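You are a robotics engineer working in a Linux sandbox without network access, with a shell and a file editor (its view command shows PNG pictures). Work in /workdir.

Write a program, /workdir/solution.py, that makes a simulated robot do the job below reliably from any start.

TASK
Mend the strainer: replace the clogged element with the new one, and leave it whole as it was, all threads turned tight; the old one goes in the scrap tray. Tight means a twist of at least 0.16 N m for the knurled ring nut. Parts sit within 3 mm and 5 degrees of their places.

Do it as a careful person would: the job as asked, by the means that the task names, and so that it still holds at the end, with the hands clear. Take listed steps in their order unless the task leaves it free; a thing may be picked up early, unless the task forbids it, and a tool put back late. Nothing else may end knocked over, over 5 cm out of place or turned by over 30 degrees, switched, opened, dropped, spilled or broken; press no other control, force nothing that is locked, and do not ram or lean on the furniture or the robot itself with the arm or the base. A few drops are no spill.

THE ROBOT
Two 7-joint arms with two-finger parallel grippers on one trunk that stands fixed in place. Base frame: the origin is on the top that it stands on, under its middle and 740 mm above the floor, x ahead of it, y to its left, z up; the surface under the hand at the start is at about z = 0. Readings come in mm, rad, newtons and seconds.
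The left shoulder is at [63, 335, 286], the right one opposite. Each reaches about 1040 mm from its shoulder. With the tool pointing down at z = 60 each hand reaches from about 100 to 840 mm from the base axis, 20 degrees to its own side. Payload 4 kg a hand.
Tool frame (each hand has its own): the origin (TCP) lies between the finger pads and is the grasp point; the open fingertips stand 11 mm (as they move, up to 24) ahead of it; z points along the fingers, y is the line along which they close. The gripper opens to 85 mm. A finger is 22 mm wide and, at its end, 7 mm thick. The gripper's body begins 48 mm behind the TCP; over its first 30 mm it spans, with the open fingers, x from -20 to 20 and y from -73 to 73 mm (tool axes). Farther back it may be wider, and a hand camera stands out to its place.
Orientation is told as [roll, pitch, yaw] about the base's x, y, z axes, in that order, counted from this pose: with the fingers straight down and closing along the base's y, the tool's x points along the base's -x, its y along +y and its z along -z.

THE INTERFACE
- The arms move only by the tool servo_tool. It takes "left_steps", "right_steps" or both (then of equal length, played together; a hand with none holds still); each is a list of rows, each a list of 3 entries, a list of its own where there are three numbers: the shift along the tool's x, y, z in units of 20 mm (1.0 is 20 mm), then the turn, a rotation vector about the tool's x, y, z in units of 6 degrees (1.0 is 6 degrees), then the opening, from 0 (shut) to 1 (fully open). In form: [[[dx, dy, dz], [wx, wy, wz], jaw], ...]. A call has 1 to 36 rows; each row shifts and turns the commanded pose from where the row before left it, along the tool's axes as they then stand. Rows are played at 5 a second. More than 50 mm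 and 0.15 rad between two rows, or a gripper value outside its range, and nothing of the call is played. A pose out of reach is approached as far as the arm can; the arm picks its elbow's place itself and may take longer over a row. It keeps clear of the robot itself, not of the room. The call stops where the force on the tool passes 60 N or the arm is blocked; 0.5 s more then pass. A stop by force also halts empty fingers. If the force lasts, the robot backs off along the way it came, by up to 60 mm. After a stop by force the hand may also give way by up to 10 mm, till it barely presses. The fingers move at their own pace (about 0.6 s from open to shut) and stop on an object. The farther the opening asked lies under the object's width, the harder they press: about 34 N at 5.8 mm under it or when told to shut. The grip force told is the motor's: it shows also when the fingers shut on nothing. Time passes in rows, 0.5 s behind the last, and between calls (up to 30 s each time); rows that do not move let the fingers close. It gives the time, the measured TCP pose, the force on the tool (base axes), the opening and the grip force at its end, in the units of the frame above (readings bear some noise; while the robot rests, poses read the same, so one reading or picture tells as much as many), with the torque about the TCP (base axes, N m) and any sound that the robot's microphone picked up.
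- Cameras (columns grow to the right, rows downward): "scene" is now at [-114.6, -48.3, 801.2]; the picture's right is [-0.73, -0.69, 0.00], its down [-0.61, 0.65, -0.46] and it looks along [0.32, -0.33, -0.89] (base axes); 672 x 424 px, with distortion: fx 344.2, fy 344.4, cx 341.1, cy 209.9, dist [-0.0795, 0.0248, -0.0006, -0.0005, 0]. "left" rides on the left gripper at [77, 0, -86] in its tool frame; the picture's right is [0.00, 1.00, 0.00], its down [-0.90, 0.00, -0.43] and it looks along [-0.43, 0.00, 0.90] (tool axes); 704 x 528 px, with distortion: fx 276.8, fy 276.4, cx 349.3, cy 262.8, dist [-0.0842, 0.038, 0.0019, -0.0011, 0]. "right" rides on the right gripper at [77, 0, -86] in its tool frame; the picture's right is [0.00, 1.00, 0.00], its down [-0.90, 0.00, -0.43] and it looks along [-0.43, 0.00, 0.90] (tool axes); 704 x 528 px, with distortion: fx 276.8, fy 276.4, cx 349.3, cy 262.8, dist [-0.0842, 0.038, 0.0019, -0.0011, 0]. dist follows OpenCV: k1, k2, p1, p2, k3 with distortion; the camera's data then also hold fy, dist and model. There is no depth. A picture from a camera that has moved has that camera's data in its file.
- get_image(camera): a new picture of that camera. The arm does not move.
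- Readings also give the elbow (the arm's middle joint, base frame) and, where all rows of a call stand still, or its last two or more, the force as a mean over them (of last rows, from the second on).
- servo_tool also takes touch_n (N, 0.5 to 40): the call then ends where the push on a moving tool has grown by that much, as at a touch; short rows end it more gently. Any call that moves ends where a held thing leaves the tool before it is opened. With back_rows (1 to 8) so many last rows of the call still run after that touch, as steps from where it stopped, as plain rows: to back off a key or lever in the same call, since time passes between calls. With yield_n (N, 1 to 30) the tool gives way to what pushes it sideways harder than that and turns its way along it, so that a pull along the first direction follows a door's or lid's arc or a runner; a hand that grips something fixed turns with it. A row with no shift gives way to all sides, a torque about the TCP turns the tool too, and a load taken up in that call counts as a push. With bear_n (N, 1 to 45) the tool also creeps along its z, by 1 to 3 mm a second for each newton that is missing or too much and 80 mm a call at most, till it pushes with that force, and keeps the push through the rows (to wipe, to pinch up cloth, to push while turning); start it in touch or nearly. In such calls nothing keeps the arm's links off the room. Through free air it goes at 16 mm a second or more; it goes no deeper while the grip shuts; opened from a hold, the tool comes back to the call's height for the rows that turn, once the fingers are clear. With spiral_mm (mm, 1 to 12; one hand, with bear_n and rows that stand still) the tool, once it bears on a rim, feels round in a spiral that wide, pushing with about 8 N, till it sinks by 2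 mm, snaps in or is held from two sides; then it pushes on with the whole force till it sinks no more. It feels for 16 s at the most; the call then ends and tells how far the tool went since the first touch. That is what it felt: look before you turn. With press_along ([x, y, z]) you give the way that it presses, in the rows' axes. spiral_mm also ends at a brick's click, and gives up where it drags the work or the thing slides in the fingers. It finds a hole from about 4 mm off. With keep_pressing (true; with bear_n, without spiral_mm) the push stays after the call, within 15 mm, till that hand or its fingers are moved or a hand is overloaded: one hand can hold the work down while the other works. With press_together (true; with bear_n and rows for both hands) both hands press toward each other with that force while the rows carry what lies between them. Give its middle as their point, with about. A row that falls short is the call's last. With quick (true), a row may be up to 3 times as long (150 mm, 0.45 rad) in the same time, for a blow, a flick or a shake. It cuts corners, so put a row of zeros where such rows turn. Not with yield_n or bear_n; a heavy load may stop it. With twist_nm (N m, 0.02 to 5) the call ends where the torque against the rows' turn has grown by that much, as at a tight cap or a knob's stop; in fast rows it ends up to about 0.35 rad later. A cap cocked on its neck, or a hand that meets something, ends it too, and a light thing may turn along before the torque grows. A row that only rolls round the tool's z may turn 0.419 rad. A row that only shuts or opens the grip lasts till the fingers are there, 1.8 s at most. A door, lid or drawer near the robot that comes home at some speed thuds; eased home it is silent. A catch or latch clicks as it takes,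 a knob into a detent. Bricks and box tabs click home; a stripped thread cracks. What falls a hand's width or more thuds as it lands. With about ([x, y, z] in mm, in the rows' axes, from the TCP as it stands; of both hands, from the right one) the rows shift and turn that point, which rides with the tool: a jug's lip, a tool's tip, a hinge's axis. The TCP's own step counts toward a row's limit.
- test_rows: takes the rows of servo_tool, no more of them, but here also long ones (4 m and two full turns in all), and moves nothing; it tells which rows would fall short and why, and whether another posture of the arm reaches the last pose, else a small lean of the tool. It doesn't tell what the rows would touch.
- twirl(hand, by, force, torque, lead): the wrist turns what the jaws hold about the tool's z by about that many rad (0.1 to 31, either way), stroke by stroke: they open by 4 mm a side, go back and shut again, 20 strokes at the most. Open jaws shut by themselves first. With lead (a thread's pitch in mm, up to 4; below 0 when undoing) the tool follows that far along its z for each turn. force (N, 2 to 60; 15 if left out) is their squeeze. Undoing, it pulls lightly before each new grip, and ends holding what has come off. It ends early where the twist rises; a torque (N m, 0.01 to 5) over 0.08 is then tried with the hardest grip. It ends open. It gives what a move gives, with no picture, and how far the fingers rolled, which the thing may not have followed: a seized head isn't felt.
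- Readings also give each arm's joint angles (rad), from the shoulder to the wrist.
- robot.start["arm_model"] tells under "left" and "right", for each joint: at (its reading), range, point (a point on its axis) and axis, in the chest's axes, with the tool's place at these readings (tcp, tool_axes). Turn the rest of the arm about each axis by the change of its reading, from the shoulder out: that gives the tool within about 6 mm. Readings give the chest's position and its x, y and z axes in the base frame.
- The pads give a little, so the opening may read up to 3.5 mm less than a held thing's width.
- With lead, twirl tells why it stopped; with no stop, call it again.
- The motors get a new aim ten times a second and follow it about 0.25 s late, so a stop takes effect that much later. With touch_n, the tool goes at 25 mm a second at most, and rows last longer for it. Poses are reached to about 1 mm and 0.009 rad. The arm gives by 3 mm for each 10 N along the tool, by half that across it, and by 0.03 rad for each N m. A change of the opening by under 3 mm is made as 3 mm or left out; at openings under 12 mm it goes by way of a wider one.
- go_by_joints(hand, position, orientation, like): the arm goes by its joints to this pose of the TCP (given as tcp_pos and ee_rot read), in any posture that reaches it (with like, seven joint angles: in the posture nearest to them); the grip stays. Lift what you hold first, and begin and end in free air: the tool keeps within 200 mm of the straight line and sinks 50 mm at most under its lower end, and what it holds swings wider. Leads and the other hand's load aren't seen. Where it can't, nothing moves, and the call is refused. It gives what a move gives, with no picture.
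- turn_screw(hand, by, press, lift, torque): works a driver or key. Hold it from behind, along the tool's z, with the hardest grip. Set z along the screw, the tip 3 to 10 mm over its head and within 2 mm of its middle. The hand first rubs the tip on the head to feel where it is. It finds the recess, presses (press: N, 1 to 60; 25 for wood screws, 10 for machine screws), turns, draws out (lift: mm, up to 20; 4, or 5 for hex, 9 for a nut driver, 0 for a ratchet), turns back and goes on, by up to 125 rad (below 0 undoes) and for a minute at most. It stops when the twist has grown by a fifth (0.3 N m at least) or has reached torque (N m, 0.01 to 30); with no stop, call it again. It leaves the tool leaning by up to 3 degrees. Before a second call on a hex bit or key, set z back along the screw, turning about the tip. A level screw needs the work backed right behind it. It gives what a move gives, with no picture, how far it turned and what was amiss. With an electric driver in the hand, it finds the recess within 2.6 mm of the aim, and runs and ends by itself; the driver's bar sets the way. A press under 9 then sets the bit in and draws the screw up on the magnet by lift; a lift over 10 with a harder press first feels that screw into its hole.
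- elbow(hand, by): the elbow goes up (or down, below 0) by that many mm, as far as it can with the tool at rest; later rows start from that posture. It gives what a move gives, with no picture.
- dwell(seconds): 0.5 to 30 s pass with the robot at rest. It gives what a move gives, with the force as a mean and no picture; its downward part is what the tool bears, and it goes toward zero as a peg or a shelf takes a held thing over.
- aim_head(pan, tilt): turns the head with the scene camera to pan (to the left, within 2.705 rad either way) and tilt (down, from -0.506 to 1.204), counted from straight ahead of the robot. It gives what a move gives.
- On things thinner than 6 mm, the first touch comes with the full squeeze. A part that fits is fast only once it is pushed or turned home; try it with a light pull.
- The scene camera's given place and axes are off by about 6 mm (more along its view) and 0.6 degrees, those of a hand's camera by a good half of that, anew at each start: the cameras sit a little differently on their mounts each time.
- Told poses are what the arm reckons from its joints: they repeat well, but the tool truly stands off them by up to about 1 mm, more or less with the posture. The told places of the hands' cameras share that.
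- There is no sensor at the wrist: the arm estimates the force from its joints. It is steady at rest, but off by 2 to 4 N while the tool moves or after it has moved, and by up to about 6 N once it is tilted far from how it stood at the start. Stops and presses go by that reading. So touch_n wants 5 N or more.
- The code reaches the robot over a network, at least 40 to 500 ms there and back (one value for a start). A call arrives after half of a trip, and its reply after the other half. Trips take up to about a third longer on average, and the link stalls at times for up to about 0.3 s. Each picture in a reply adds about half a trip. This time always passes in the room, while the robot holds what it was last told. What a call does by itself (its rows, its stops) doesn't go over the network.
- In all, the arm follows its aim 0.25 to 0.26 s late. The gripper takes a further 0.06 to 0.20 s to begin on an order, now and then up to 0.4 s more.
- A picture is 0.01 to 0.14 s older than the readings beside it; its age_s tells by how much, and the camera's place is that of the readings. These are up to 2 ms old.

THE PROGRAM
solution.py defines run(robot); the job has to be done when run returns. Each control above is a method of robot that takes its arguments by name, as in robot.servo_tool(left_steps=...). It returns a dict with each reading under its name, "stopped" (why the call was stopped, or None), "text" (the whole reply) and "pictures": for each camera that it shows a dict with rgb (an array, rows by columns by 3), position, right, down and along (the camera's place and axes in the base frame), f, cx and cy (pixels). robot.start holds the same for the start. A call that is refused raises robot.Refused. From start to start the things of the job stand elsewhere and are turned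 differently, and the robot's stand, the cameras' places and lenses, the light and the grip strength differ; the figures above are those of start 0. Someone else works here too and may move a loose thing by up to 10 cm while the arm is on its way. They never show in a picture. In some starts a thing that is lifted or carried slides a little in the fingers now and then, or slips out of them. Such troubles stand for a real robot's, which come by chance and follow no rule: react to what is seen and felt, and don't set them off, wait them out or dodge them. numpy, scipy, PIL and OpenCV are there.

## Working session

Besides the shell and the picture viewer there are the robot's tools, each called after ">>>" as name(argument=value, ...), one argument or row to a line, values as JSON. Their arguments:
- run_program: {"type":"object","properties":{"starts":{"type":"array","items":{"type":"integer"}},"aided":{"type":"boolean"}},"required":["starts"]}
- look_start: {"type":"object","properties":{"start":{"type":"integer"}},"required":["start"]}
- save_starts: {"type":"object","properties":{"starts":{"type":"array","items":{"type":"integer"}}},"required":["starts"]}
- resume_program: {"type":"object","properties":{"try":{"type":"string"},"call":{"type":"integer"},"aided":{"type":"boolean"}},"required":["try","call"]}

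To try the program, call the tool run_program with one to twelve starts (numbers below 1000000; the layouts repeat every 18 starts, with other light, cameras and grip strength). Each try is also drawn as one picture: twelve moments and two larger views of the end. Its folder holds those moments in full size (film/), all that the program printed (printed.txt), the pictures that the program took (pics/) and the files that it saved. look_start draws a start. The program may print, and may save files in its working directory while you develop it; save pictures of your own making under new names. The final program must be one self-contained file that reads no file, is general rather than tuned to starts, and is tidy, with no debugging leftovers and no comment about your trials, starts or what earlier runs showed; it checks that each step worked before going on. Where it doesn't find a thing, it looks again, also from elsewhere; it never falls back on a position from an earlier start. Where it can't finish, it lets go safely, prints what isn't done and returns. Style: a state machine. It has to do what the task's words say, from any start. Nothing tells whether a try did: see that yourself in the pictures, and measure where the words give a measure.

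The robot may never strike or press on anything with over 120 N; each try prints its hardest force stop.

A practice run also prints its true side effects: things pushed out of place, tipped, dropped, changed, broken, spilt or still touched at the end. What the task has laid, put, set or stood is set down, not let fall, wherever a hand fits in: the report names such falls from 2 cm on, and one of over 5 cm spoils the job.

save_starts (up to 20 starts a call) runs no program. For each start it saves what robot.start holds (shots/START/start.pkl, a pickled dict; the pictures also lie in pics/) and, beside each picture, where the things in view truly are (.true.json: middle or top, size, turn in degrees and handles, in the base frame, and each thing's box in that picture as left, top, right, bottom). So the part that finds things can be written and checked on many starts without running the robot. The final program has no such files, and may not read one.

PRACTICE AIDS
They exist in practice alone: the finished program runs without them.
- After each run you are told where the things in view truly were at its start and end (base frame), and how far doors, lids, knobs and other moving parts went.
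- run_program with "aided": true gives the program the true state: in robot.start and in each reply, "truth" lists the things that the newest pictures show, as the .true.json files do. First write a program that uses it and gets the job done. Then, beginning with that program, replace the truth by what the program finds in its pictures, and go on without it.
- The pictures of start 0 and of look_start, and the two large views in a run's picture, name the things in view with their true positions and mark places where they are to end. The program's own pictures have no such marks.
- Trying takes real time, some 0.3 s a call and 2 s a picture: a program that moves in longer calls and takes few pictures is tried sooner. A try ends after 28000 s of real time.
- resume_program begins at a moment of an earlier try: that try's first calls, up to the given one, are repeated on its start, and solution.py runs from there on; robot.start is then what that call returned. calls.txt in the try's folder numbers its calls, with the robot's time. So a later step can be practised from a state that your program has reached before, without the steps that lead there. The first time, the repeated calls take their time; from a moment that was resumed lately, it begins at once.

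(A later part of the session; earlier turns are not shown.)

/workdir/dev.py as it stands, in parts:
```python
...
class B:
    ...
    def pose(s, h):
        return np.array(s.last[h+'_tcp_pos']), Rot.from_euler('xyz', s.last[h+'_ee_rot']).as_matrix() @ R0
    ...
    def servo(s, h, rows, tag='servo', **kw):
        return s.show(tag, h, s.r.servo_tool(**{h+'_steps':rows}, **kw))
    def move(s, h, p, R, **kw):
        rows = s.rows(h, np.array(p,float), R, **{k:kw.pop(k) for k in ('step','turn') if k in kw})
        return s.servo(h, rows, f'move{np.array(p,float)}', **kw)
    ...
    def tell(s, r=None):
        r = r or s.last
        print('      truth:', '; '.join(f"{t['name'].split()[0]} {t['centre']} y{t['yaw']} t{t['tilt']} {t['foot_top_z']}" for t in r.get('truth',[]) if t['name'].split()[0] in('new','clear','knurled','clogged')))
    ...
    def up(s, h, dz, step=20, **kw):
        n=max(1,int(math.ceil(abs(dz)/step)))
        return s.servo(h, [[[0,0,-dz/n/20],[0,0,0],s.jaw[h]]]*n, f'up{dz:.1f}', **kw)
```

```bash
cd /workdir; ls; echo; cat solution.py; echo ------; cat dev.py; echo ------; cat cam.py; echo -----; cat pl.sh; echo ----; cat mont.py
```

```text
__pycache__
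cam.py
dev.py
mont.py
my
pics
pl.sh
runs
shots
solution.py
start0

import sys; sys.path.insert(0,'/workdir')
from dev import *
def run(robot):
    b = B(robot); h='left'
    c=np.array([168.3,-185.2]); Y=ori(0.0)
    for off in [(1.5,0),(0,-1.5),(-2,1.5),(0.7,-0.7),(-1,0),(0,1),(3,1)]:
        b.move(h,[*(c+off),132],Y); b.move(h,[*(c+off),132],Y); b.tell()
        r=b.move(h,[*(c+off),110],Y,step=2,touch_n=5); b.tell()
        if r['left_tcp_pos'][2]>118:
            b.servo(h,[[[0,0,0],[0,0,0],0]]*3,'spiral',bear_n=8,spiral_mm=3); b.tell()
        b.up(h,20,step=5)
------
import os, sys, math, json, pickle
import numpy as np
from scipy.spatial.transform import Rotation as Rot
np.set_printoptions(precision=2, suppress=True, linewidth=160)
R0 = np.diag([-1.0, 1.0, -1.0])
def ori(yaw, pitch=0.0):
    return Rot.from_euler('z', yaw).as_matrix() @ Rot.from_euler('y', pitch).as_matrix() @ R0
class B:
    def __init__(s, robot):
        s.r = robot; s.last = robot.start
        if 'left_tcp_pos' not in s.last: s.last = robot.dwell(seconds=0.5)
        s.jaw = {h:min(1.0,s.last[h+'_grip_width']/85) if s.last[h+'_grasp_force']<3 else 0.0 for h in ('left','right')}
        s.truth={t['name']:t for t in robot.start.get('truth',[])}
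    def pose(s, h):
        return np.array(s.last[h+'_tcp_pos']), Rot.from_euler('xyz', s.last[h+'_ee_rot']).as_matrix() @ R0
    def rows(s, h, p, R, step=35, turn=0.14):
        p0, Ra = s.pose(h)
        rv = Rot.from_matrix(Ra.T @ R).as_rotvec()
        n = max(1, int(math.ceil(max(np.linalg.norm(p-p0)/step, np.linalg.norm(rv)/turn))))
        out=[]
        for i in range(n):
            Ri = Ra @ Rot.from_rotvec(rv*i/n).as_matrix()
            out.append([list(Ri.T@(p-p0)/n/20), list(rv/n/math.radians(6)), s.jaw[h]])
        return out
    def show(s, tag, h, r):
        s.last = r
        for t in r.get('truth',[]): s.truth[t['name']]=t
        extra=[l for l in r['text'].split('\n') if not l.startswith(('clock','left_','right_','chest','head pan','left joints','right joints'))]
        print(f"[{r['clock']}] {tag}", h, r[h+'_tcp_pos'], r[h+'_ee_rot'], 'F',r[h+'_wrist_force'],'T',r[h+'_ft_torque'],'w',r[h+'_grip_width'],'g',r[h+'_grasp_force'], 'q',r[h+'_joint angles'], r['stopped'] or '', extra or '')
        return r
    def servo(s, h, rows, tag='servo', **kw):
        return s.show(tag, h, s.r.servo_tool(**{h+'_steps':rows}, **kw))
    def move(s, h, p, R, **kw):
        rows = s.rows(h, np.array(p,float), R, **{k:kw.pop(k) for k in ('step','turn') if k in kw})
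        return s.servo(h, rows, f'move{np.array(p,float)}', **kw)
    def grip(s, h, mm, n=1):
        s.jaw[h]=min(1,mm/85)
        return s.servo(h, [[[0,0,0],[0,0,0],s.jaw[h]]]*n, f'grip{mm}')
    def pic(s, cam):
        r=s.r.get_image(camera=cam)
        for t in r.get('truth',[]): s.truth[t['name']]=t
        s.tell(r)
        return r
    def tell(s, r=None):
        r = r or s.last
        print('      truth:', '; '.join(f"{t['name'].split()[0]} {t['centre']} y{t['yaw']} t{t['tilt']} {t['foot_top_z']}" for t in r.get('truth',[]) if t['name'].split()[0] in('new','clear','knurled','clogged')))
    def roll(s, h, ang, dz=0.0, rate=0.3, **kw):
        # ang: yaw change (ccw from above), dz: up
        n=max(1,int(math.ceil(abs(ang)/(rate if dz==0 else min(rate,0.14)))))
        return s.servo(h, [[[0,0,-dz/n/20],[0,0,-ang/n/math.radians(6)],s.jaw[h]]]*n, f'roll{ang:.2f}', **kw)
    def up(s, h, dz, step=20, **kw):
        n=max(1,int(math.ceil(abs(dz)/step)))
        return s.servo(h, [[[0,0,-dz/n/20],[0,0,0],s.jaw[h]]]*n, f'up{dz:.1f}', **kw)
------
import json, numpy as np, cv2
from PIL import Image
np.set_printoptions(precision=1, suppress=True, linewidth=160)
class Cam:
    def __init__(s, d, rgb=None):
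        s.p=np.array(d['position'],float); R=np.array([d['right'],d['down'],d['along']],float)
        u,_,vt=np.linalg.svd(R); s.R=u@vt
        s.K=np.array([[d['f'],0,d['cx']],[0,d['fy'],d['cy']],[0,0,1.]]); s.D=np.array(d['dist'],float); s.rgb=rgb if rgb is not None else d.get('rgb')
    @staticmethod
    def load(f):
        return Cam(json.load(open(f[:-4]+'.json')), np.array(Image.open(f).convert('RGB')))
    def proj(s,P):
        P=np.asarray(P,float).reshape(-1,3); q=(P-s.p)@s.R.T
        return cv2.projectPoints(q,np.zeros(3),np.zeros(3),s.K,s.D)[0].reshape(-1,2)
    def ray(s,uv):
        n=cv2.undistortPoints(np.asarray(uv,float).reshape(-1,1,2),s.K,s.D).reshape(-1,2)
        return np.c_[n,np.ones(len(n))]@s.R
    def plane(s,uv,z=0):
        d=s.ray(uv); return s.p+d*((z-s.p[2])/d[:,2])[:,None]
    def ortho(s,x0,x1,y0,y1,z=0,res=2):
        xs=np.arange(x1,x0,-res); ys=np.arange(y1,y0,-res)
        X,Y=np.meshgrid(xs,ys,indexing='ij'); P=np.stack([X,Y,np.full(X.shape,z)],-1).reshape(-1,3)
        q=(P-s.p)@s.R.T; ok=(q[:,2]>1)&(np.hypot(q[:,0],q[:,1])<1.8*q[:,2])
        uv=s.proj(P); uv[~ok]=-10
        uv=uv.reshape(*X.shape,2).astype(np.float32)
        return cv2.remap(s.rgb,uv[...,0],uv[...,1],cv2.INTER_LINEAR)
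def tri(*pairs):
    A=np.zeros((3,3));b=np.zeros(3)
    for c,uv in pairs:
        d=c.ray(uv)[0]; d/=np.linalg.norm(d); M=np.eye(3)-np.outer(d,d); A+=M;b+=M@c.p
    return np.linalg.solve(A,b)
def grid(im,x0,x1,y0,y1,res,step=100):
    im=im.copy()
    for x in range(int(np.ceil(x0/step))*step,int(x1),step):
        r=int((x1-x)/res); cv2.line(im,(0,r),(im.shape[1],r),(0,255,255),1); cv2.putText(im,str(x),(2,r-2),0,0.4,(255,255,0))
    for y in range(int(np.ceil(y0/step))*step,int(y1),step):
        c=int((y1-y)/res); cv2.line(im,(c,0),(c,im.shape[0]),(0,255,255),1); cv2.putText(im,str(y),(c+2,12),0,0.4,(255,255,0))
    return im
-----
#!/bin/bash
sed -E 's/ q \[[^]]*\]//; s/: the force on the tool changed.*//; s/\.0([],; ])/\1/g; s/ T \[([^,]*), ([^,]*), ([^]]*)\]/ Tz \3/' $1/printed.txt | cut -c1-${2:-210} | awk '/truth/{if($0==p)next;p=$0}1'
----
import sys,glob
from PIL import Image, ImageDraw
# mont.py out cols scale crop(l,t,r,b|-) files...
out,cols,sc,crop=sys.argv[1],int(sys.argv[2]),float(sys.argv[3]),sys.argv[4]
ims=[]
for f in sys.argv[5:]:
    im=Image.open(f).convert('RGB')
    if crop!='-': im=im.crop(tuple(map(int,crop.split(','))))
    im=im.resize((int(im.width*sc),int(im.height*sc)),Image.LANCZOS)
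    ImageDraw.Draw(im).text((3,3),'/'.join(f.split('/')[-3::2]),fill=(255,255,0)); ims.append(im)
w=max(i.width for i in ims);h=max(i.height for i in ims)
M=Image.new('RGB',(w*cols,h*((len(ims)+cols-1)//cols)))
for i,im in enumerate(ims): M.paste(im,((i%cols)*w,(i//cols)*h))
M.save(out)
```

>>> resume_program(
  try="runs/007_start0",
  call=204,
  aided=true,
)

```text
start 0: the program ran to its end; ended at 307 s after 31 calls; force stops 0; side effects: fs element is still touched; picture: runs/012_start0/film.png
truly, at the start (base frame, mm): new element middle [99.0, -108.0, 27.0], turned -149.0 degrees; clear strainer dome middle [168.0, -185.0, 89.0], turned -45.0 degrees; knurled ring nut middle [168.0, -185.0, 57.0], turned -45.0 degrees; clogged element middle [168.0, -185.0, 90.0], turned -45.0 degrees; scrap top [771.0, -465.0, 4.0], turned 50.0 degrees; strainer leaflet middle [536.0, -70.0, 133.0], turned -45.0 degrees; shop paper roll middle [508.0, -581.0, 115.0], turned 49.0 degrees
truly, at the end (base frame, mm): new element middle [169.0, -185.0, 111.0], turned -149.0 degrees; clear strainer dome middle [289.0, -215.0, 32.0], turned -45.0 degrees; knurled ring nut middle [290.0, -214.0, 8.0], turned 35.0 degrees; clogged element middle [330.0, -319.0, 27.0], turned -45.0 degrees; scrap top [771.0, -465.0, 4.0], turned 50.0 degrees; shop paper roll middle [508.0, -581.0, 115.0], turned 49.0 degrees; strainer leaflet middle [536.0, -70.0, 133.0], turned -45.0 degrees
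urled [290.0, -214.0, 8.0] y35.0 t0 [0.0, 15.0]; clogged [330.0, -319.0, 27.0] y-45.0 t0 [0.0, 54.0]
[297.8] up20.0 left [169.2, -184.1, 129.7] [0.0, -0.002, 0.004] F [0.8, -0.8, 0.2] T [0.18, 0.27, -0.24] w 29.7 g 33.6 q [1.504, 0.681, 0.243, 1.489, -0.18, 0.993, 1.923]  
[298.6] move[ 171.3 -184.2  132. ] left [170.7, -183.9, 132.9] [-0.002, -0.002, -0.005] F [1.6, -1.3, 0.7] T [0.25, 0.35, -0.28] w 29.7 g 34.2 q [1.51, 0.677, 0.257, 1.485, -0.188, 1.0, 1.943]  
[299.4] move[ 171.3 -184.2  132. ] left [171.8, -184.8, 131.7] [0.0, -0.002, 0.004] F [0.9, -1.0, 1.0] T [0.2, 0.3, -0.27] w 29.7 g 33.5 q [1.508, 0.682, 0.258, 1.482, -0.19, 1.002, 1.936]  
      truth: new [171.0, -185.0, 110.0] y-148.0 t0 [83.0, 137.0]; clear [289.0, -215.0, 32.0] y-45.0 t0 [0.0, 64.0]; knurled [290.0, -214.0, 8.0] y35.0 t0 [0.0, 15.0]; clogged [330.0, -319.0, 27.0] y-45.0 t0 [0.0, 54.0]
[301.4] move[ 171.3 -184.2  110. ] left [171.6, -184.2, 123.6] [0.0, -0.002, 0.004] F [0.0, -0.5, 1.6] T [0.15, 0.19, -0.13] w 29.7 g 33.5 q [1.504, 0.691, 0.25, 1.492, -0.19, 0.981, 1.936] stopped in row 7 (left hand): the force on the tool changed by as much as was asked; the commanded pose now lies on the row's line, as far along as the tool got ["stopped in row 7 (left hand): the force on the tool changed by as much as was asked; the commanded pose now lies on the row's line, as far along as the tool got"]
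      truth: new [171.0, -184.0, 102.0] y-148.0 t0 [75.0, 129.0]; clear [289.0, -215.0, 32.0] y-45.0 t0 [0.0, 64.0]; knurled [290.0, -214.0, 8.0] y35.0 t0 [0.0, 15.0]; clogged [330.0, -319.0, 27.0] y-45.0 t0 [0.0, 54.0]
[305.9] spiral left [169.6, -184.7, 111.7] [-0.005, 0.009, 0.0] F [0.1, -2.1, 2.3] T [0.32, 0.13, -0.08] w 29.7 g 33.7 q [1.489, 0.705, 0.229, 1.508, -0.194, 0.948, 1.941] stopped in row 3 (left hand): it sank and bears again, or is held from two sides; the commanded pose is now the measured one ['the left tool went since the first touch: [-2.3, -0.2, -11.9]', 'stopped in row 3 (left hand): it sank and bears again, or is held from two sides; the commanded pose is now the measured one']
      truth: new [169.0, -185.0, 90.0] y-148.0 t1 [63.0, 117.0]; clear [289.0, -215.0, 32.0] y-45.0 t0 [0.0, 64.0]; knurled [290.0, -214.0, 8.0] y35.0 t0 [0.0, 15.0]; clogged [330.0, -319.0, 27.0] y-45.0 t0 [0.0, 54.0]
[307.3] up20.0 left [169.9, -185.0, 132.2] [-0.005, 0.009, 0.0] F [0.5, -1.2, -0.4] T [0.23, 0.25, -0.18] w 29.7 g 33.6 q [1.489, 0.677, 0.227, 1.485, -0.182, 0.997, 1.93]
```

```bash
cd /workdir; grep -E "spiral|110\. \]" runs/012_start0/printed.txt | sed -E 's/ q \[[^]]*\]//' | cut -c1-330
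```

```text
[261.8] move[ 169.8 -185.2  110. ] left [169.1, -185.2, 112.1] [0.004, -0.004, -0.005] F [0.2, -2.7, 2.5] T [0.32, 0.25, 0.1] w 29.7 g 33.7 stopped in row 12 (left hand): the force on the tool changed by as much as was asked; the commanded pose now lies on the row's line, as far along as the tool got ["stopped in row 12 (left ha
[266.9] move[ 168.3 -186.7  110. ] left [168.8, -186.5, 122.4] [0.0, 0.002, 0.003] F [0.4, -0.5, 1.1] T [0.33, 0.14, 0.01] w 29.7 g 34.0 stopped in row 8 (left hand): the force on the tool changed by as much as was asked; the commanded pose now lies on the row's line, as far along as the tool got ["stopped in row 8 (left hand): 
[270.2] spiral left [168.5, -185.4, 111.8] [-0.002, -0.004, 0.003] F [1.4, -0.6, 2.8] T [0.32, 0.15, 0.08] w 29.7 g 33.6 stopped in row 3 (left hand): it sank and bears again, or is held from two sides; the commanded pose is now the measured one ['the left tool went since the first touch: [-0.6, 1.1, -10.8]', 'stopped in row 3 (
[275.3] move[ 166.3 -183.7  110. ] left [166.2, -184.3, 123.5] [-0.004, -0.003, -0.003] F [1.5, -0.8, 1.8] T [0.37, 0.19, 0.11] w 29.7 g 33.8 stopped in row 6 (left hand): the force on the tool changed by as much as was asked; the commanded pose now lies on the row's line, as far along as the tool got ["stopped in row 6 (left ha
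[278.8] spiral left [168.0, -185.4, 111.6] [-0.002, -0.003, -0.005] F [0.3, -2.1, 1.8] T [0.54, -0.08, -0.09] w 29.7 g 33.7 stopped in row 3 (left hand): it sank and bears again, or is held from two sides; the commanded pose is now the measured one ['the left tool went since the first touch: [1.9, -0.8, -12.0]', 'stopped in row 
[284.6] move[ 169.  -185.9  110. ] left [169.0, -185.8, 111.7] [0.002, 0.002, 0.003] F [0.9, -2.2, 3.5] T [0.21, 0.03, 0.04] w 29.7 g 33.8  
[290.4] move[ 167.3 -185.2  110. ] left [168.0, -185.3, 111.7] [-0.004, -0.004, 0.003] F [3.8, -1.8, 3.4] T [0.3, 0.24, 0.1] w 29.7 g 33.6  
[296.4] move[ 168.3 -184.2  110. ] left [169.1, -185.0, 111.7] [-0.003, -0.002, 0.004] F [0.4, -2.4, 3.2] T [0.16, 0.11, 0.09] w 29.7 g 34.3  
[301.4] move[ 171.3 -184.2  110. ] left [171.6, -184.2, 123.6] [0.0, -0.002, 0.004] F [0.0, -0.5, 1.6] T [0.15, 0.19, -0.13] w 29.7 g 33.5 stopped in row 7 (left hand): the force on the tool changed by as much as was asked; the commanded pose now lies on the row's line, as far along as the tool got ["stopped in row 7 (left hand)
[305.9] spiral left [169.6, -184.7, 111.7] [-0.005, 0.009, 0.0] F [0.1, -2.1, 2.3] T [0.32, 0.13, -0.08] w 29.7 g 33.7 stopped in row 3 (left hand): it sank and bears again, or is held from two sides; the commanded pose is now the measured one ['the left tool went since the first touch: [-2.3, -0.2, -11.9]', 'stopped in row 3 (l
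```

```bash
cd /workdir; cat > solution.py <<'EOF'
import sys; sys.path.insert(0,'/workdir')
from dev import *
def run(robot):
    b = B(robot); h='left'
    c=np.array([168.3,-185.2]); Y=b.pose(h)[1]
    b.tell()
    for off in [(2.5,0),(0,-2.5),(-3,2),(1.5,-1.5),(4,1)]:
        b.move(h,[*(c+off),135],Y); b.move(h,[*(c+off),135],Y); b.tell()
        r=b.move(h,[*(c+off),108],Y,step=2,touch_n=5); b.tell()
        if r['left_tcp_pos'][2]>112:
            b.servo(h,[[[0,0,0],[0,0,0],0]]*3,'spiral',bear_n=8,spiral_mm=5); b.tell()
        b.up(h,25,step=5)
EOF
```

```text
(no output)
```

>>> resume_program(
  try="runs/008_start0",
  call=229,
  aided=true,
)

```text
start 0: the program ran to its end; ended at 393 s after 25 calls; force stops 0; side effects: none; picture: runs/013_start0/film.png
truly, at the start (base frame, mm): new element middle [99.0, -108.0, 27.0], turned -149.0 degrees; clear strainer dome middle [168.0, -185.0, 89.0], turned -45.0 degrees; knurled ring nut middle [168.0, -185.0, 57.0], turned -45.0 degrees; clogged element middle [168.0, -185.0, 90.0], turned -45.0 degrees; scrap top [771.0, -465.0, 4.0], turned 50.0 degrees; strainer leaflet middle [536.0, -70.0, 133.0], turned -45.0 degrees; shop paper roll middle [508.0, -581.0, 115.0], turned 49.0 degrees
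truly, at the end (base frame, mm): new element middle [168.0, -185.0, 90.0], turned -148.0 degrees; clear strainer dome middle [290.0, -211.0, 32.0], turned -47.0 degrees; knurled ring nut middle [290.0, -211.0, 8.0], turned 35.0 degrees; clogged element middle [330.0, -319.0, 27.0], turned -33.0 degrees; scrap top [771.0, -465.0, 4.0], turned 50.0 degrees; shop paper roll middle [508.0, -581.0, 115.0], turned 49.0 degrees; strainer leaflet middle [536.0, -70.0, 133.0], turned -45.0 degrees
0.24, -0.02] w 0.0 g 26.0 q [1.429, 0.679, 0.124, 1.436, -0.094, 1.04, 1.857]  ['the left tool went since the first touch: [1.1, -2.2, 0.7]']
      truth: new [169.0, -186.0, 91.0] y-149.0 t3 [63.0, 118.0]; clear [290.0, -211.0, 32.0] y-47.0 t0 [0.0, 64.0]; knurled [290.0, -211.0, 8.0] y35.0 t0 [0.0, 15.0]; clogged [330.0, -319.0, 27.0] y-33.0 t0 [0.0, 54.0]
[371.4] up25.0 left [171.3, -189.4, 161.4] [0.007, 0.004, 0.001] F [-0.8, -0.7, 0.3] T [0.28, 0.03, -0.14] w 0.0 g 26.7 q [1.426, 0.654, 0.12, 1.412, -0.086, 1.087, 1.848]  
[372.2] move[ 172.3 -184.2  135. ] left [171.4, -185.2, 140.8] [-0.007, -0.002, -0.009] F [-2.5, -0.3, 10.3] T [0.58, 0.09, 0.03] w 0.0 g 23.8 q [1.421, 0.661, 0.108, 1.471, -0.079, 1.005, 1.859]  
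[373.0] move[ 172.3 -184.2  135. ] left [171.6, -185.5, 140.7] [0.0, 0.007, 0.0] F [-3.0, 1.9, 21.7] T [0.61, 0.12, -0.04] w 0.0 g 24.1 q [1.414, 0.668, 0.105, 1.461, -0.084, 1.018, 1.855]  
      truth: new [169.0, -186.0, 90.0] y-149.0 t0 [63.0, 117.0]; clear [290.0, -211.0, 32.0] y-47.0 t0 [0.0, 64.0]; knurled [290.0, -211.0, 8.0] y35.0 t0 [0.0, 15.0]; clogged [330.0, -319.0, 27.0] y-33.0 t0 [0.0, 54.0]
[374.3] move[ 172.3 -184.2  108. ] left [172.3, -184.8, 140.7] [0.006, 0.007, 0.002] F [0.6, -1.8, 3.0] T [0.38, 0.26, 0.0] w 0.0 g 26.4 q [1.41, 0.668, 0.101, 1.457, -0.079, 1.026, 1.852] stopped in row 4 (left hand): the force on the tool changed by as much as was asked; the commanded pose now lies on the row's line, as far along as the tool got ["stopped in row 4 (left hand): the force on the tool changed by as much as was asked; the commanded pose now lies on the row's line, as far along as the tool got"]
      truth: new [169.0, -185.0, 90.0] y-149.0 t0 [63.0, 117.0]; clear [290.0, -211.0, 32.0] y-47.0 t0 [0.0, 64.0]; knurled [290.0, -211.0, 8.0] y35.0 t0 [0.0, 15.0]; clogged [330.0, -319.0, 27.0] y-33.0 t0 [0.0, 54.0]
[391.5] spiral left [174.3, -183.2, 141.2] [0.002, 0.007, 0.0] F [-1.5, -3.2, 9.0] T [0.16, 0.26, -0.11] w 0.0 g 26.6 q [1.4, 0.665, 0.091, 1.464, -0.075, 1.019, 1.854]  ['the left tool went since the first touch: [1.6, 1.3, 0.6]']
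      truth: new [169.0, -184.0, 91.0] y-149.0 t2 [63.0, 118.0]; clear [290.0, -211.0, 32.0] y-47.0 t0 [0.0, 64.0]; knurled [290.0, -211.0, 8.0] y35.0 t0 [0.0, 15.0]; clogged [330.0, -319.0, 27.0] y-33.0 t0 [0.0, 54.0]
[393.1] up25.0 left [174.9, -180.8, 160.6] [0.007, 0.002, -0.002] F [0.9, -2.0, 0.3] T [0.43, 0.23, -0.06] w 0.0 g 26.5 q [1.4, 0.639, 0.089, 1.442, -0.061, 1.07, 1.845]
```

```bash
cd /workdir; sed -n 220,245p runs/008_start0/calls.txt | cut -c1-200; echo; ./pl.sh runs/008_start0 200 | head -40; ./pl.sh runs/013_start0 200 | head -6
```

```text
220 273.5 s get_image
221 274.8 s servo_tool
222 275.8 s servo_tool
223 277.2 s servo_tool
224 278.2 s servo_tool
225 279.4 s servo_tool
226 280.2 s servo_tool
227 281.9 s servo_tool
228 283.3 s servo_tool
229 284.7 s servo_tool
230 284.8 s get_image
231 285.8 s servo_tool
232 286.6 s servo_tool
233 289.8 s servo_tool
234 290.6 s servo_tool
235 291.4 s servo_tool
236 294.5 s servo_tool
237 295.3 s servo_tool
238 296.1 s servo_tool
239 299.8 s servo_tool
240 300.6 s servo_tool
241 301.4 s servo_tool
242 305.2 s servo_tool
243 305.3 s get_image
244 306.6 s servo_tool
245 306.7 s get_image

[277.2] move[ 289.5 -214.5  150. ] left [289.2, -214.6, 149.2] [0.003, 0.002, -0.002] F [1.7, -1.5, 0.9] Tz -0.17 w 60.4 g 0.1  
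[278.2] grip70 left [289.2, -214.8, 149.2] [0.002, 0, 0] F [1.1, -2.3, 1.7] Tz -0.22 w 70.3 g 0.1  
[279.4] move[ 289.5 -214.5   53. ] left [289.8, -215, 53.3] [-0.005, 0.003, 0] F [-0.4, 1, 1.5] Tz -0.06 w 70.3 g 0  
[280.2] move[ 289.5 -214.5   53. ] left [288.8, -214.1, 52.6] [0.002, -0.003, 0] F [2.5, 0.7, 0.7] Tz -0.08 w 70.3 g 0.1  
[281.9] grip0 left [288.7, -214.1, 52.3] [0, -0.003, 0] F [2.8, 0.8, 1] Tz -0.07 w 43.9 g 33.6  
      truth: new [168, -185, 90] y-148 t0 [63, 117]; clear [289, -214, 32] y-45 t0 [0, 64]; knurled [290, -214, 8] y35 t0 [0, 15]; clogged [330, -319, 27] y-33 t0 [0, 54]
[283.3] move[ 289.5 -214.5  190. ] left [289.9, -214.3, 190.4] [0.003, 0, -0.002] F [0, -0.9, -0.6] Tz -0.17 w 43.9 g 33.5  
      truth: new [168, -185, 90] y-148 t0 [63, 117]; clear [291, -214, 170] y-45 t0 [138, 202]; knurled [291, -215, 137] y35 t0 [130, 145]; clogged [330, -319, 27] y-33 t0 [0, 54]
[284.7] move[ 168.4 -185.2  190. ] left [168.2, -186, 190.8] [0, -0.002, -0.001] F [1.3, -1.4, 0.5] Tz -0.16 w 43.9 g 34.5  
      truth: new [168, -185, 90] y-148 t0 [63, 117]; clear [169, -186, 170] y-45 t0 [138, 202]; knurled [169, -187, 138] y35 t0 [130, 145]; clogged [330, -319, 27] y-33 t0 [0, 54]
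[285.8] move[ 172.4 -185.2  135. ] left [172.6, -185.3, 134.7] [0, 0.007, -0.002] F [-0.5, -0.7, 0] Tz -0.12 w 43.9 g 33.2  
[286.6] move[ 172.4 -185.2  135. ] left [171.6, -185.7, 135.1] [-0.002, -0.006, 0.007] F [-0.5, -1, -0.1] Tz -0.11 w 43.9 g 33.5  
      truth: new [169, -185, 90] y-148 t0 [63, 117]; clear [173, -186, 115] y-45 t0 [83, 147]; knurled [173, -186, 82] y35 t0 [75, 90]; clogged [330, -319, 27] y-33 t0 [0, 54]
[289.8] move[ 172.4 -185.2  100. ] left [172.3, -185.1, 115.5] [0, -0.003, -0.002] F [0.4, -1.2, 2.2] Tz -0.02 w 43.9 g 33.5 stopped in row 13 (left hand)
      truth: new [169, -185, 90] y-147 t0 [63, 117]; clear [173, -185, 95] y-45 t0 [63, 127]; knurled [173, -185, 64] y35 t3 [54, 74]; clogged [330, -319, 27] y-33 t0 [0, 54]
[290.6] move[ 170.4 -185.2  135. ] left [170.2, -184.5, 134.8] [0.002, 0.009, 0] F [1.1, -0.3, -0.1] Tz -0.14 w 43.9 g 33.7  
[291.4] move[ 170.4 -185.2  135. ] left [170.6, -185.7, 135.3] [0, -0.003, -0.002] F [0.5, -0.3, -1.2] Tz -0.06 w 43.9 g 33.3  
      truth: new [169, -185, 90] y-147 t0 [63, 117]; clear [171, -186, 115] y-45 t0 [83, 147]; knurled [172, -186, 83] y36 t0 [75, 90]; clogged [330, -319, 27] y-33 t0 [0, 54]
[294.5] move[ 170.4 -185.2  100. ] left [171.2, -186.1, 115.3] [0, -0.003, -0.002] F [1.2, -0.4, 1.3] Tz -0.02 w 43.9 g 33.6 stopped in row 13 (left hand)
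      truth: new [169, -185, 90] y-147 t0 [63, 117]; clear [172, -186, 95] y-45 t0 [63, 127]; knurled [172, -186, 64] y36 t3 [54, 73]; clogged [330, -319, 27] y-33 t0 [0, 54]
[295.3] move[ 168.4 -183.2  135. ] left [167.6, -182.4, 134.2] [0.002, -0.004, 0.007] F [1.3, -0.8, 0] Tz -0.12 w 43.9 g 33.6  
[296.1] move[ 168.4 -183.2  135. ] left [169, -183.9, 135.9] [-0.005, 0.003, 0] F [-0.3, -1, -1] Tz -0.01 w 43.9 g 34.5  
      truth: new [169, -185, 90] y-147 t0 [63, 117]; clear [169, -184, 116] y-45 t1 [83, 148]; knurled [170, -185, 83] y37 t1 [75, 91]; clogged [330, -319, 27] y-33 t0 [0, 54]
[299.8] move[ 168.4 -183.2  100. ] left [168.5, -184.5, 110] [-0.002, 0.006, -0.001] F [0.3, -1.6, 2.1] Tz -0.09 w 43.9 g 33.5 stopped in row 15 (left hand)
      truth: new [169, -185, 90] y-147 t0 [63, 117]; clear [169, -185, 89] y-45 t1 [57, 122]; knurled [168, -185, 66] y40 t0 [58, 73]; clogged [330, -319, 27] y-33 t0 [0, 54]
[300.6] move[ 168.4 -185.2  135. ] left [169, -184.9, 133.4] [-0.004, -0.003, -0.002] F [1.5, -0.7, 3.5] Tz -0.27 w 43.9 g 33.6  
[301.4] move[ 168.4 -185.2  135. ] left [168.1, -185.3, 136.9] [0.003, -0.002, -0.002] F [0, -0.8, -0.4] Tz -0.25 w 43.9 g 33.6  
      truth: new [169, -185, 90] y-147 t0 [63, 117]; clear [169, -185, 116] y-45 t0 [84, 148]; knurled [169, -186, 83] y40 t0 [76, 91]; clogged [330, -319, 27] y-33 t0 [0, 54]
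[305.2] move[ 168.4 -185.2  100. ] left [167.8, -184.9, 110.2] [0.007, 0.002, 0.004] F [1, -1.4, 2.5] Tz -0.06 w 43.9 g 34 stopped in row 16 (left hand)
      truth: new [169, -185, 90] y-147 t0 [63, 117]; clear [168, -185, 89] y-44 t0 [57, 121]; knurled [168, -185, 66] y39 t0 [58, 73]; clogged [330, -319, 27] y-33 t0 [0, 54]
[306.6] grip72 left [167.9, -184.9, 110.1] [0.007, 0.002, 0.004] F [1, -1.1, 2.3] Tz -0.07 w 71.9 g 0.1  
[310.9] move[ 168.4 -185.2  110. ] left [167.2, -184.9, 110.2] [0.003, -0.002, 2.499] F [1.4, -0.3, 0.7] Tz -0.01 w 71.9 g 0.1  
[311.7] move[ 168.4 -185.2   83. ] left [169.5, -184.7, 82.5] [0, 0.002, 2.497] F [1.4, -0.2, 0.3] Tz -0.02 w 71.9 g 0.1  
[312.5] move[ 168.4 -185.2   83. ] left [168, -185.5, 84.2] [0.002, 0.004, 2.504] F [0.6, 0.1, 1.2] Tz -0.06 w 71.9 g 0.1  
[314.4] grip0 left [168.2, -185.2, 84] [0, 0.004, 2.504] F [0.4, 0.1, 0.9] Tz -0.09 w 58.1 g 34.1  
[315.2] up-1.5 left [168.2, -185.2, 84] [0, 0.004, 2.504] F [0, 1.4, 4.6] Tz -0.09 w 58.1 g 34.2  
[317.4] roll-2.00 left [168, -185.3, 83.4] [-0.004, -0.002, 0.504] F [0.6, -0.6, 3.9] Tz -0.13 w 58.1 g 34  
      truth: new [169, -185, 90] y-147 t0 [63, 117]; clear [168, -185, 89] y-44 t0 [57, 121]; knurled [168, -185, 65] y-76 t0 [58, 73]; clogged [330, -319, 27] y-33 t0 [0, 54]
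[318.4] grip70 left [167.8, -185.2, 82.2] [-0.004, -0.002, 0.504] F [0.6, -1.3, 1.3] Tz -0.22 w 70.3 g 0.1  
[319.2] up1 left [167.9, -185.3, 83.3] [-0.004, -0.002, 0.504] F [0.9, -0.9, 1.4] Tz -0.2 w 70.3 g 0.2  
      truth: new [168, -185, 90] y-148 t0 [63, 117]; clear [290, -211, 32] y-47 t0 [0, 64]; knurled [290, -211, 8] y35 t0 [0, 15]; clogged [330, -319, 27] y-33 t0 [0, 54]
[285.8] move[ 170.8 -185.2  135. ] left [170.6, -185.8, 140.3] [0, 0.007, -0.002] F [-2.7, 2.1, 12.7] Tz -0.03 w 0 g 24.2  
[286.6] move[ 170.8 -185.2  135. ] left [170.7, -185.9, 140.3] [-0.002, 0.009, -0.002] F [-3.5, 4.6, 21] Tz -0.03 w 0 g 23.8  
      truth: new [169, -186, 90] y-148 t0 [63, 117]; clear [290, -211, 32] y-47 t0 [0, 64]; knurled [290, -211, 8] y35 t0 [0, 15]; clogged [330, -319, 27] y-33 t0 [0, 54]
[287.8] move[ 170.8 -185.2  108. ] left [171.4, -185.2, 140.7] [-0.004, 0.008, -0.002] F [-1.3, -2, 2] Tz -0.05 w 0 g 23.9 stopped in row 3 (left hand)
[304.9] spiral left [171.7, -188.9, 141.8] [0.002, 0.002, -0.003] F [0.7, 1.9, 9.3] Tz -0.17 w 0 g 26.1  ['the left tool went since the first touch: [0.1, -3.2, 1]']
```

```bash
cd /workdir; ls shots/0 shots/0/pics; python mont.py my/a.png 3 0.75 - $(for s in 0 2 4 6 8 10 12 14 17; do ls shots/$s/pics/*scene.png; done)
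```

```text
shots/0:
pics
start.pkl

shots/0/pics:
000_left.json
000_left.png
000_left.true.json
000_right.json
000_right.png
000_right.true.json
000_scene.json
000_scene.png
000_scene.true.json
```

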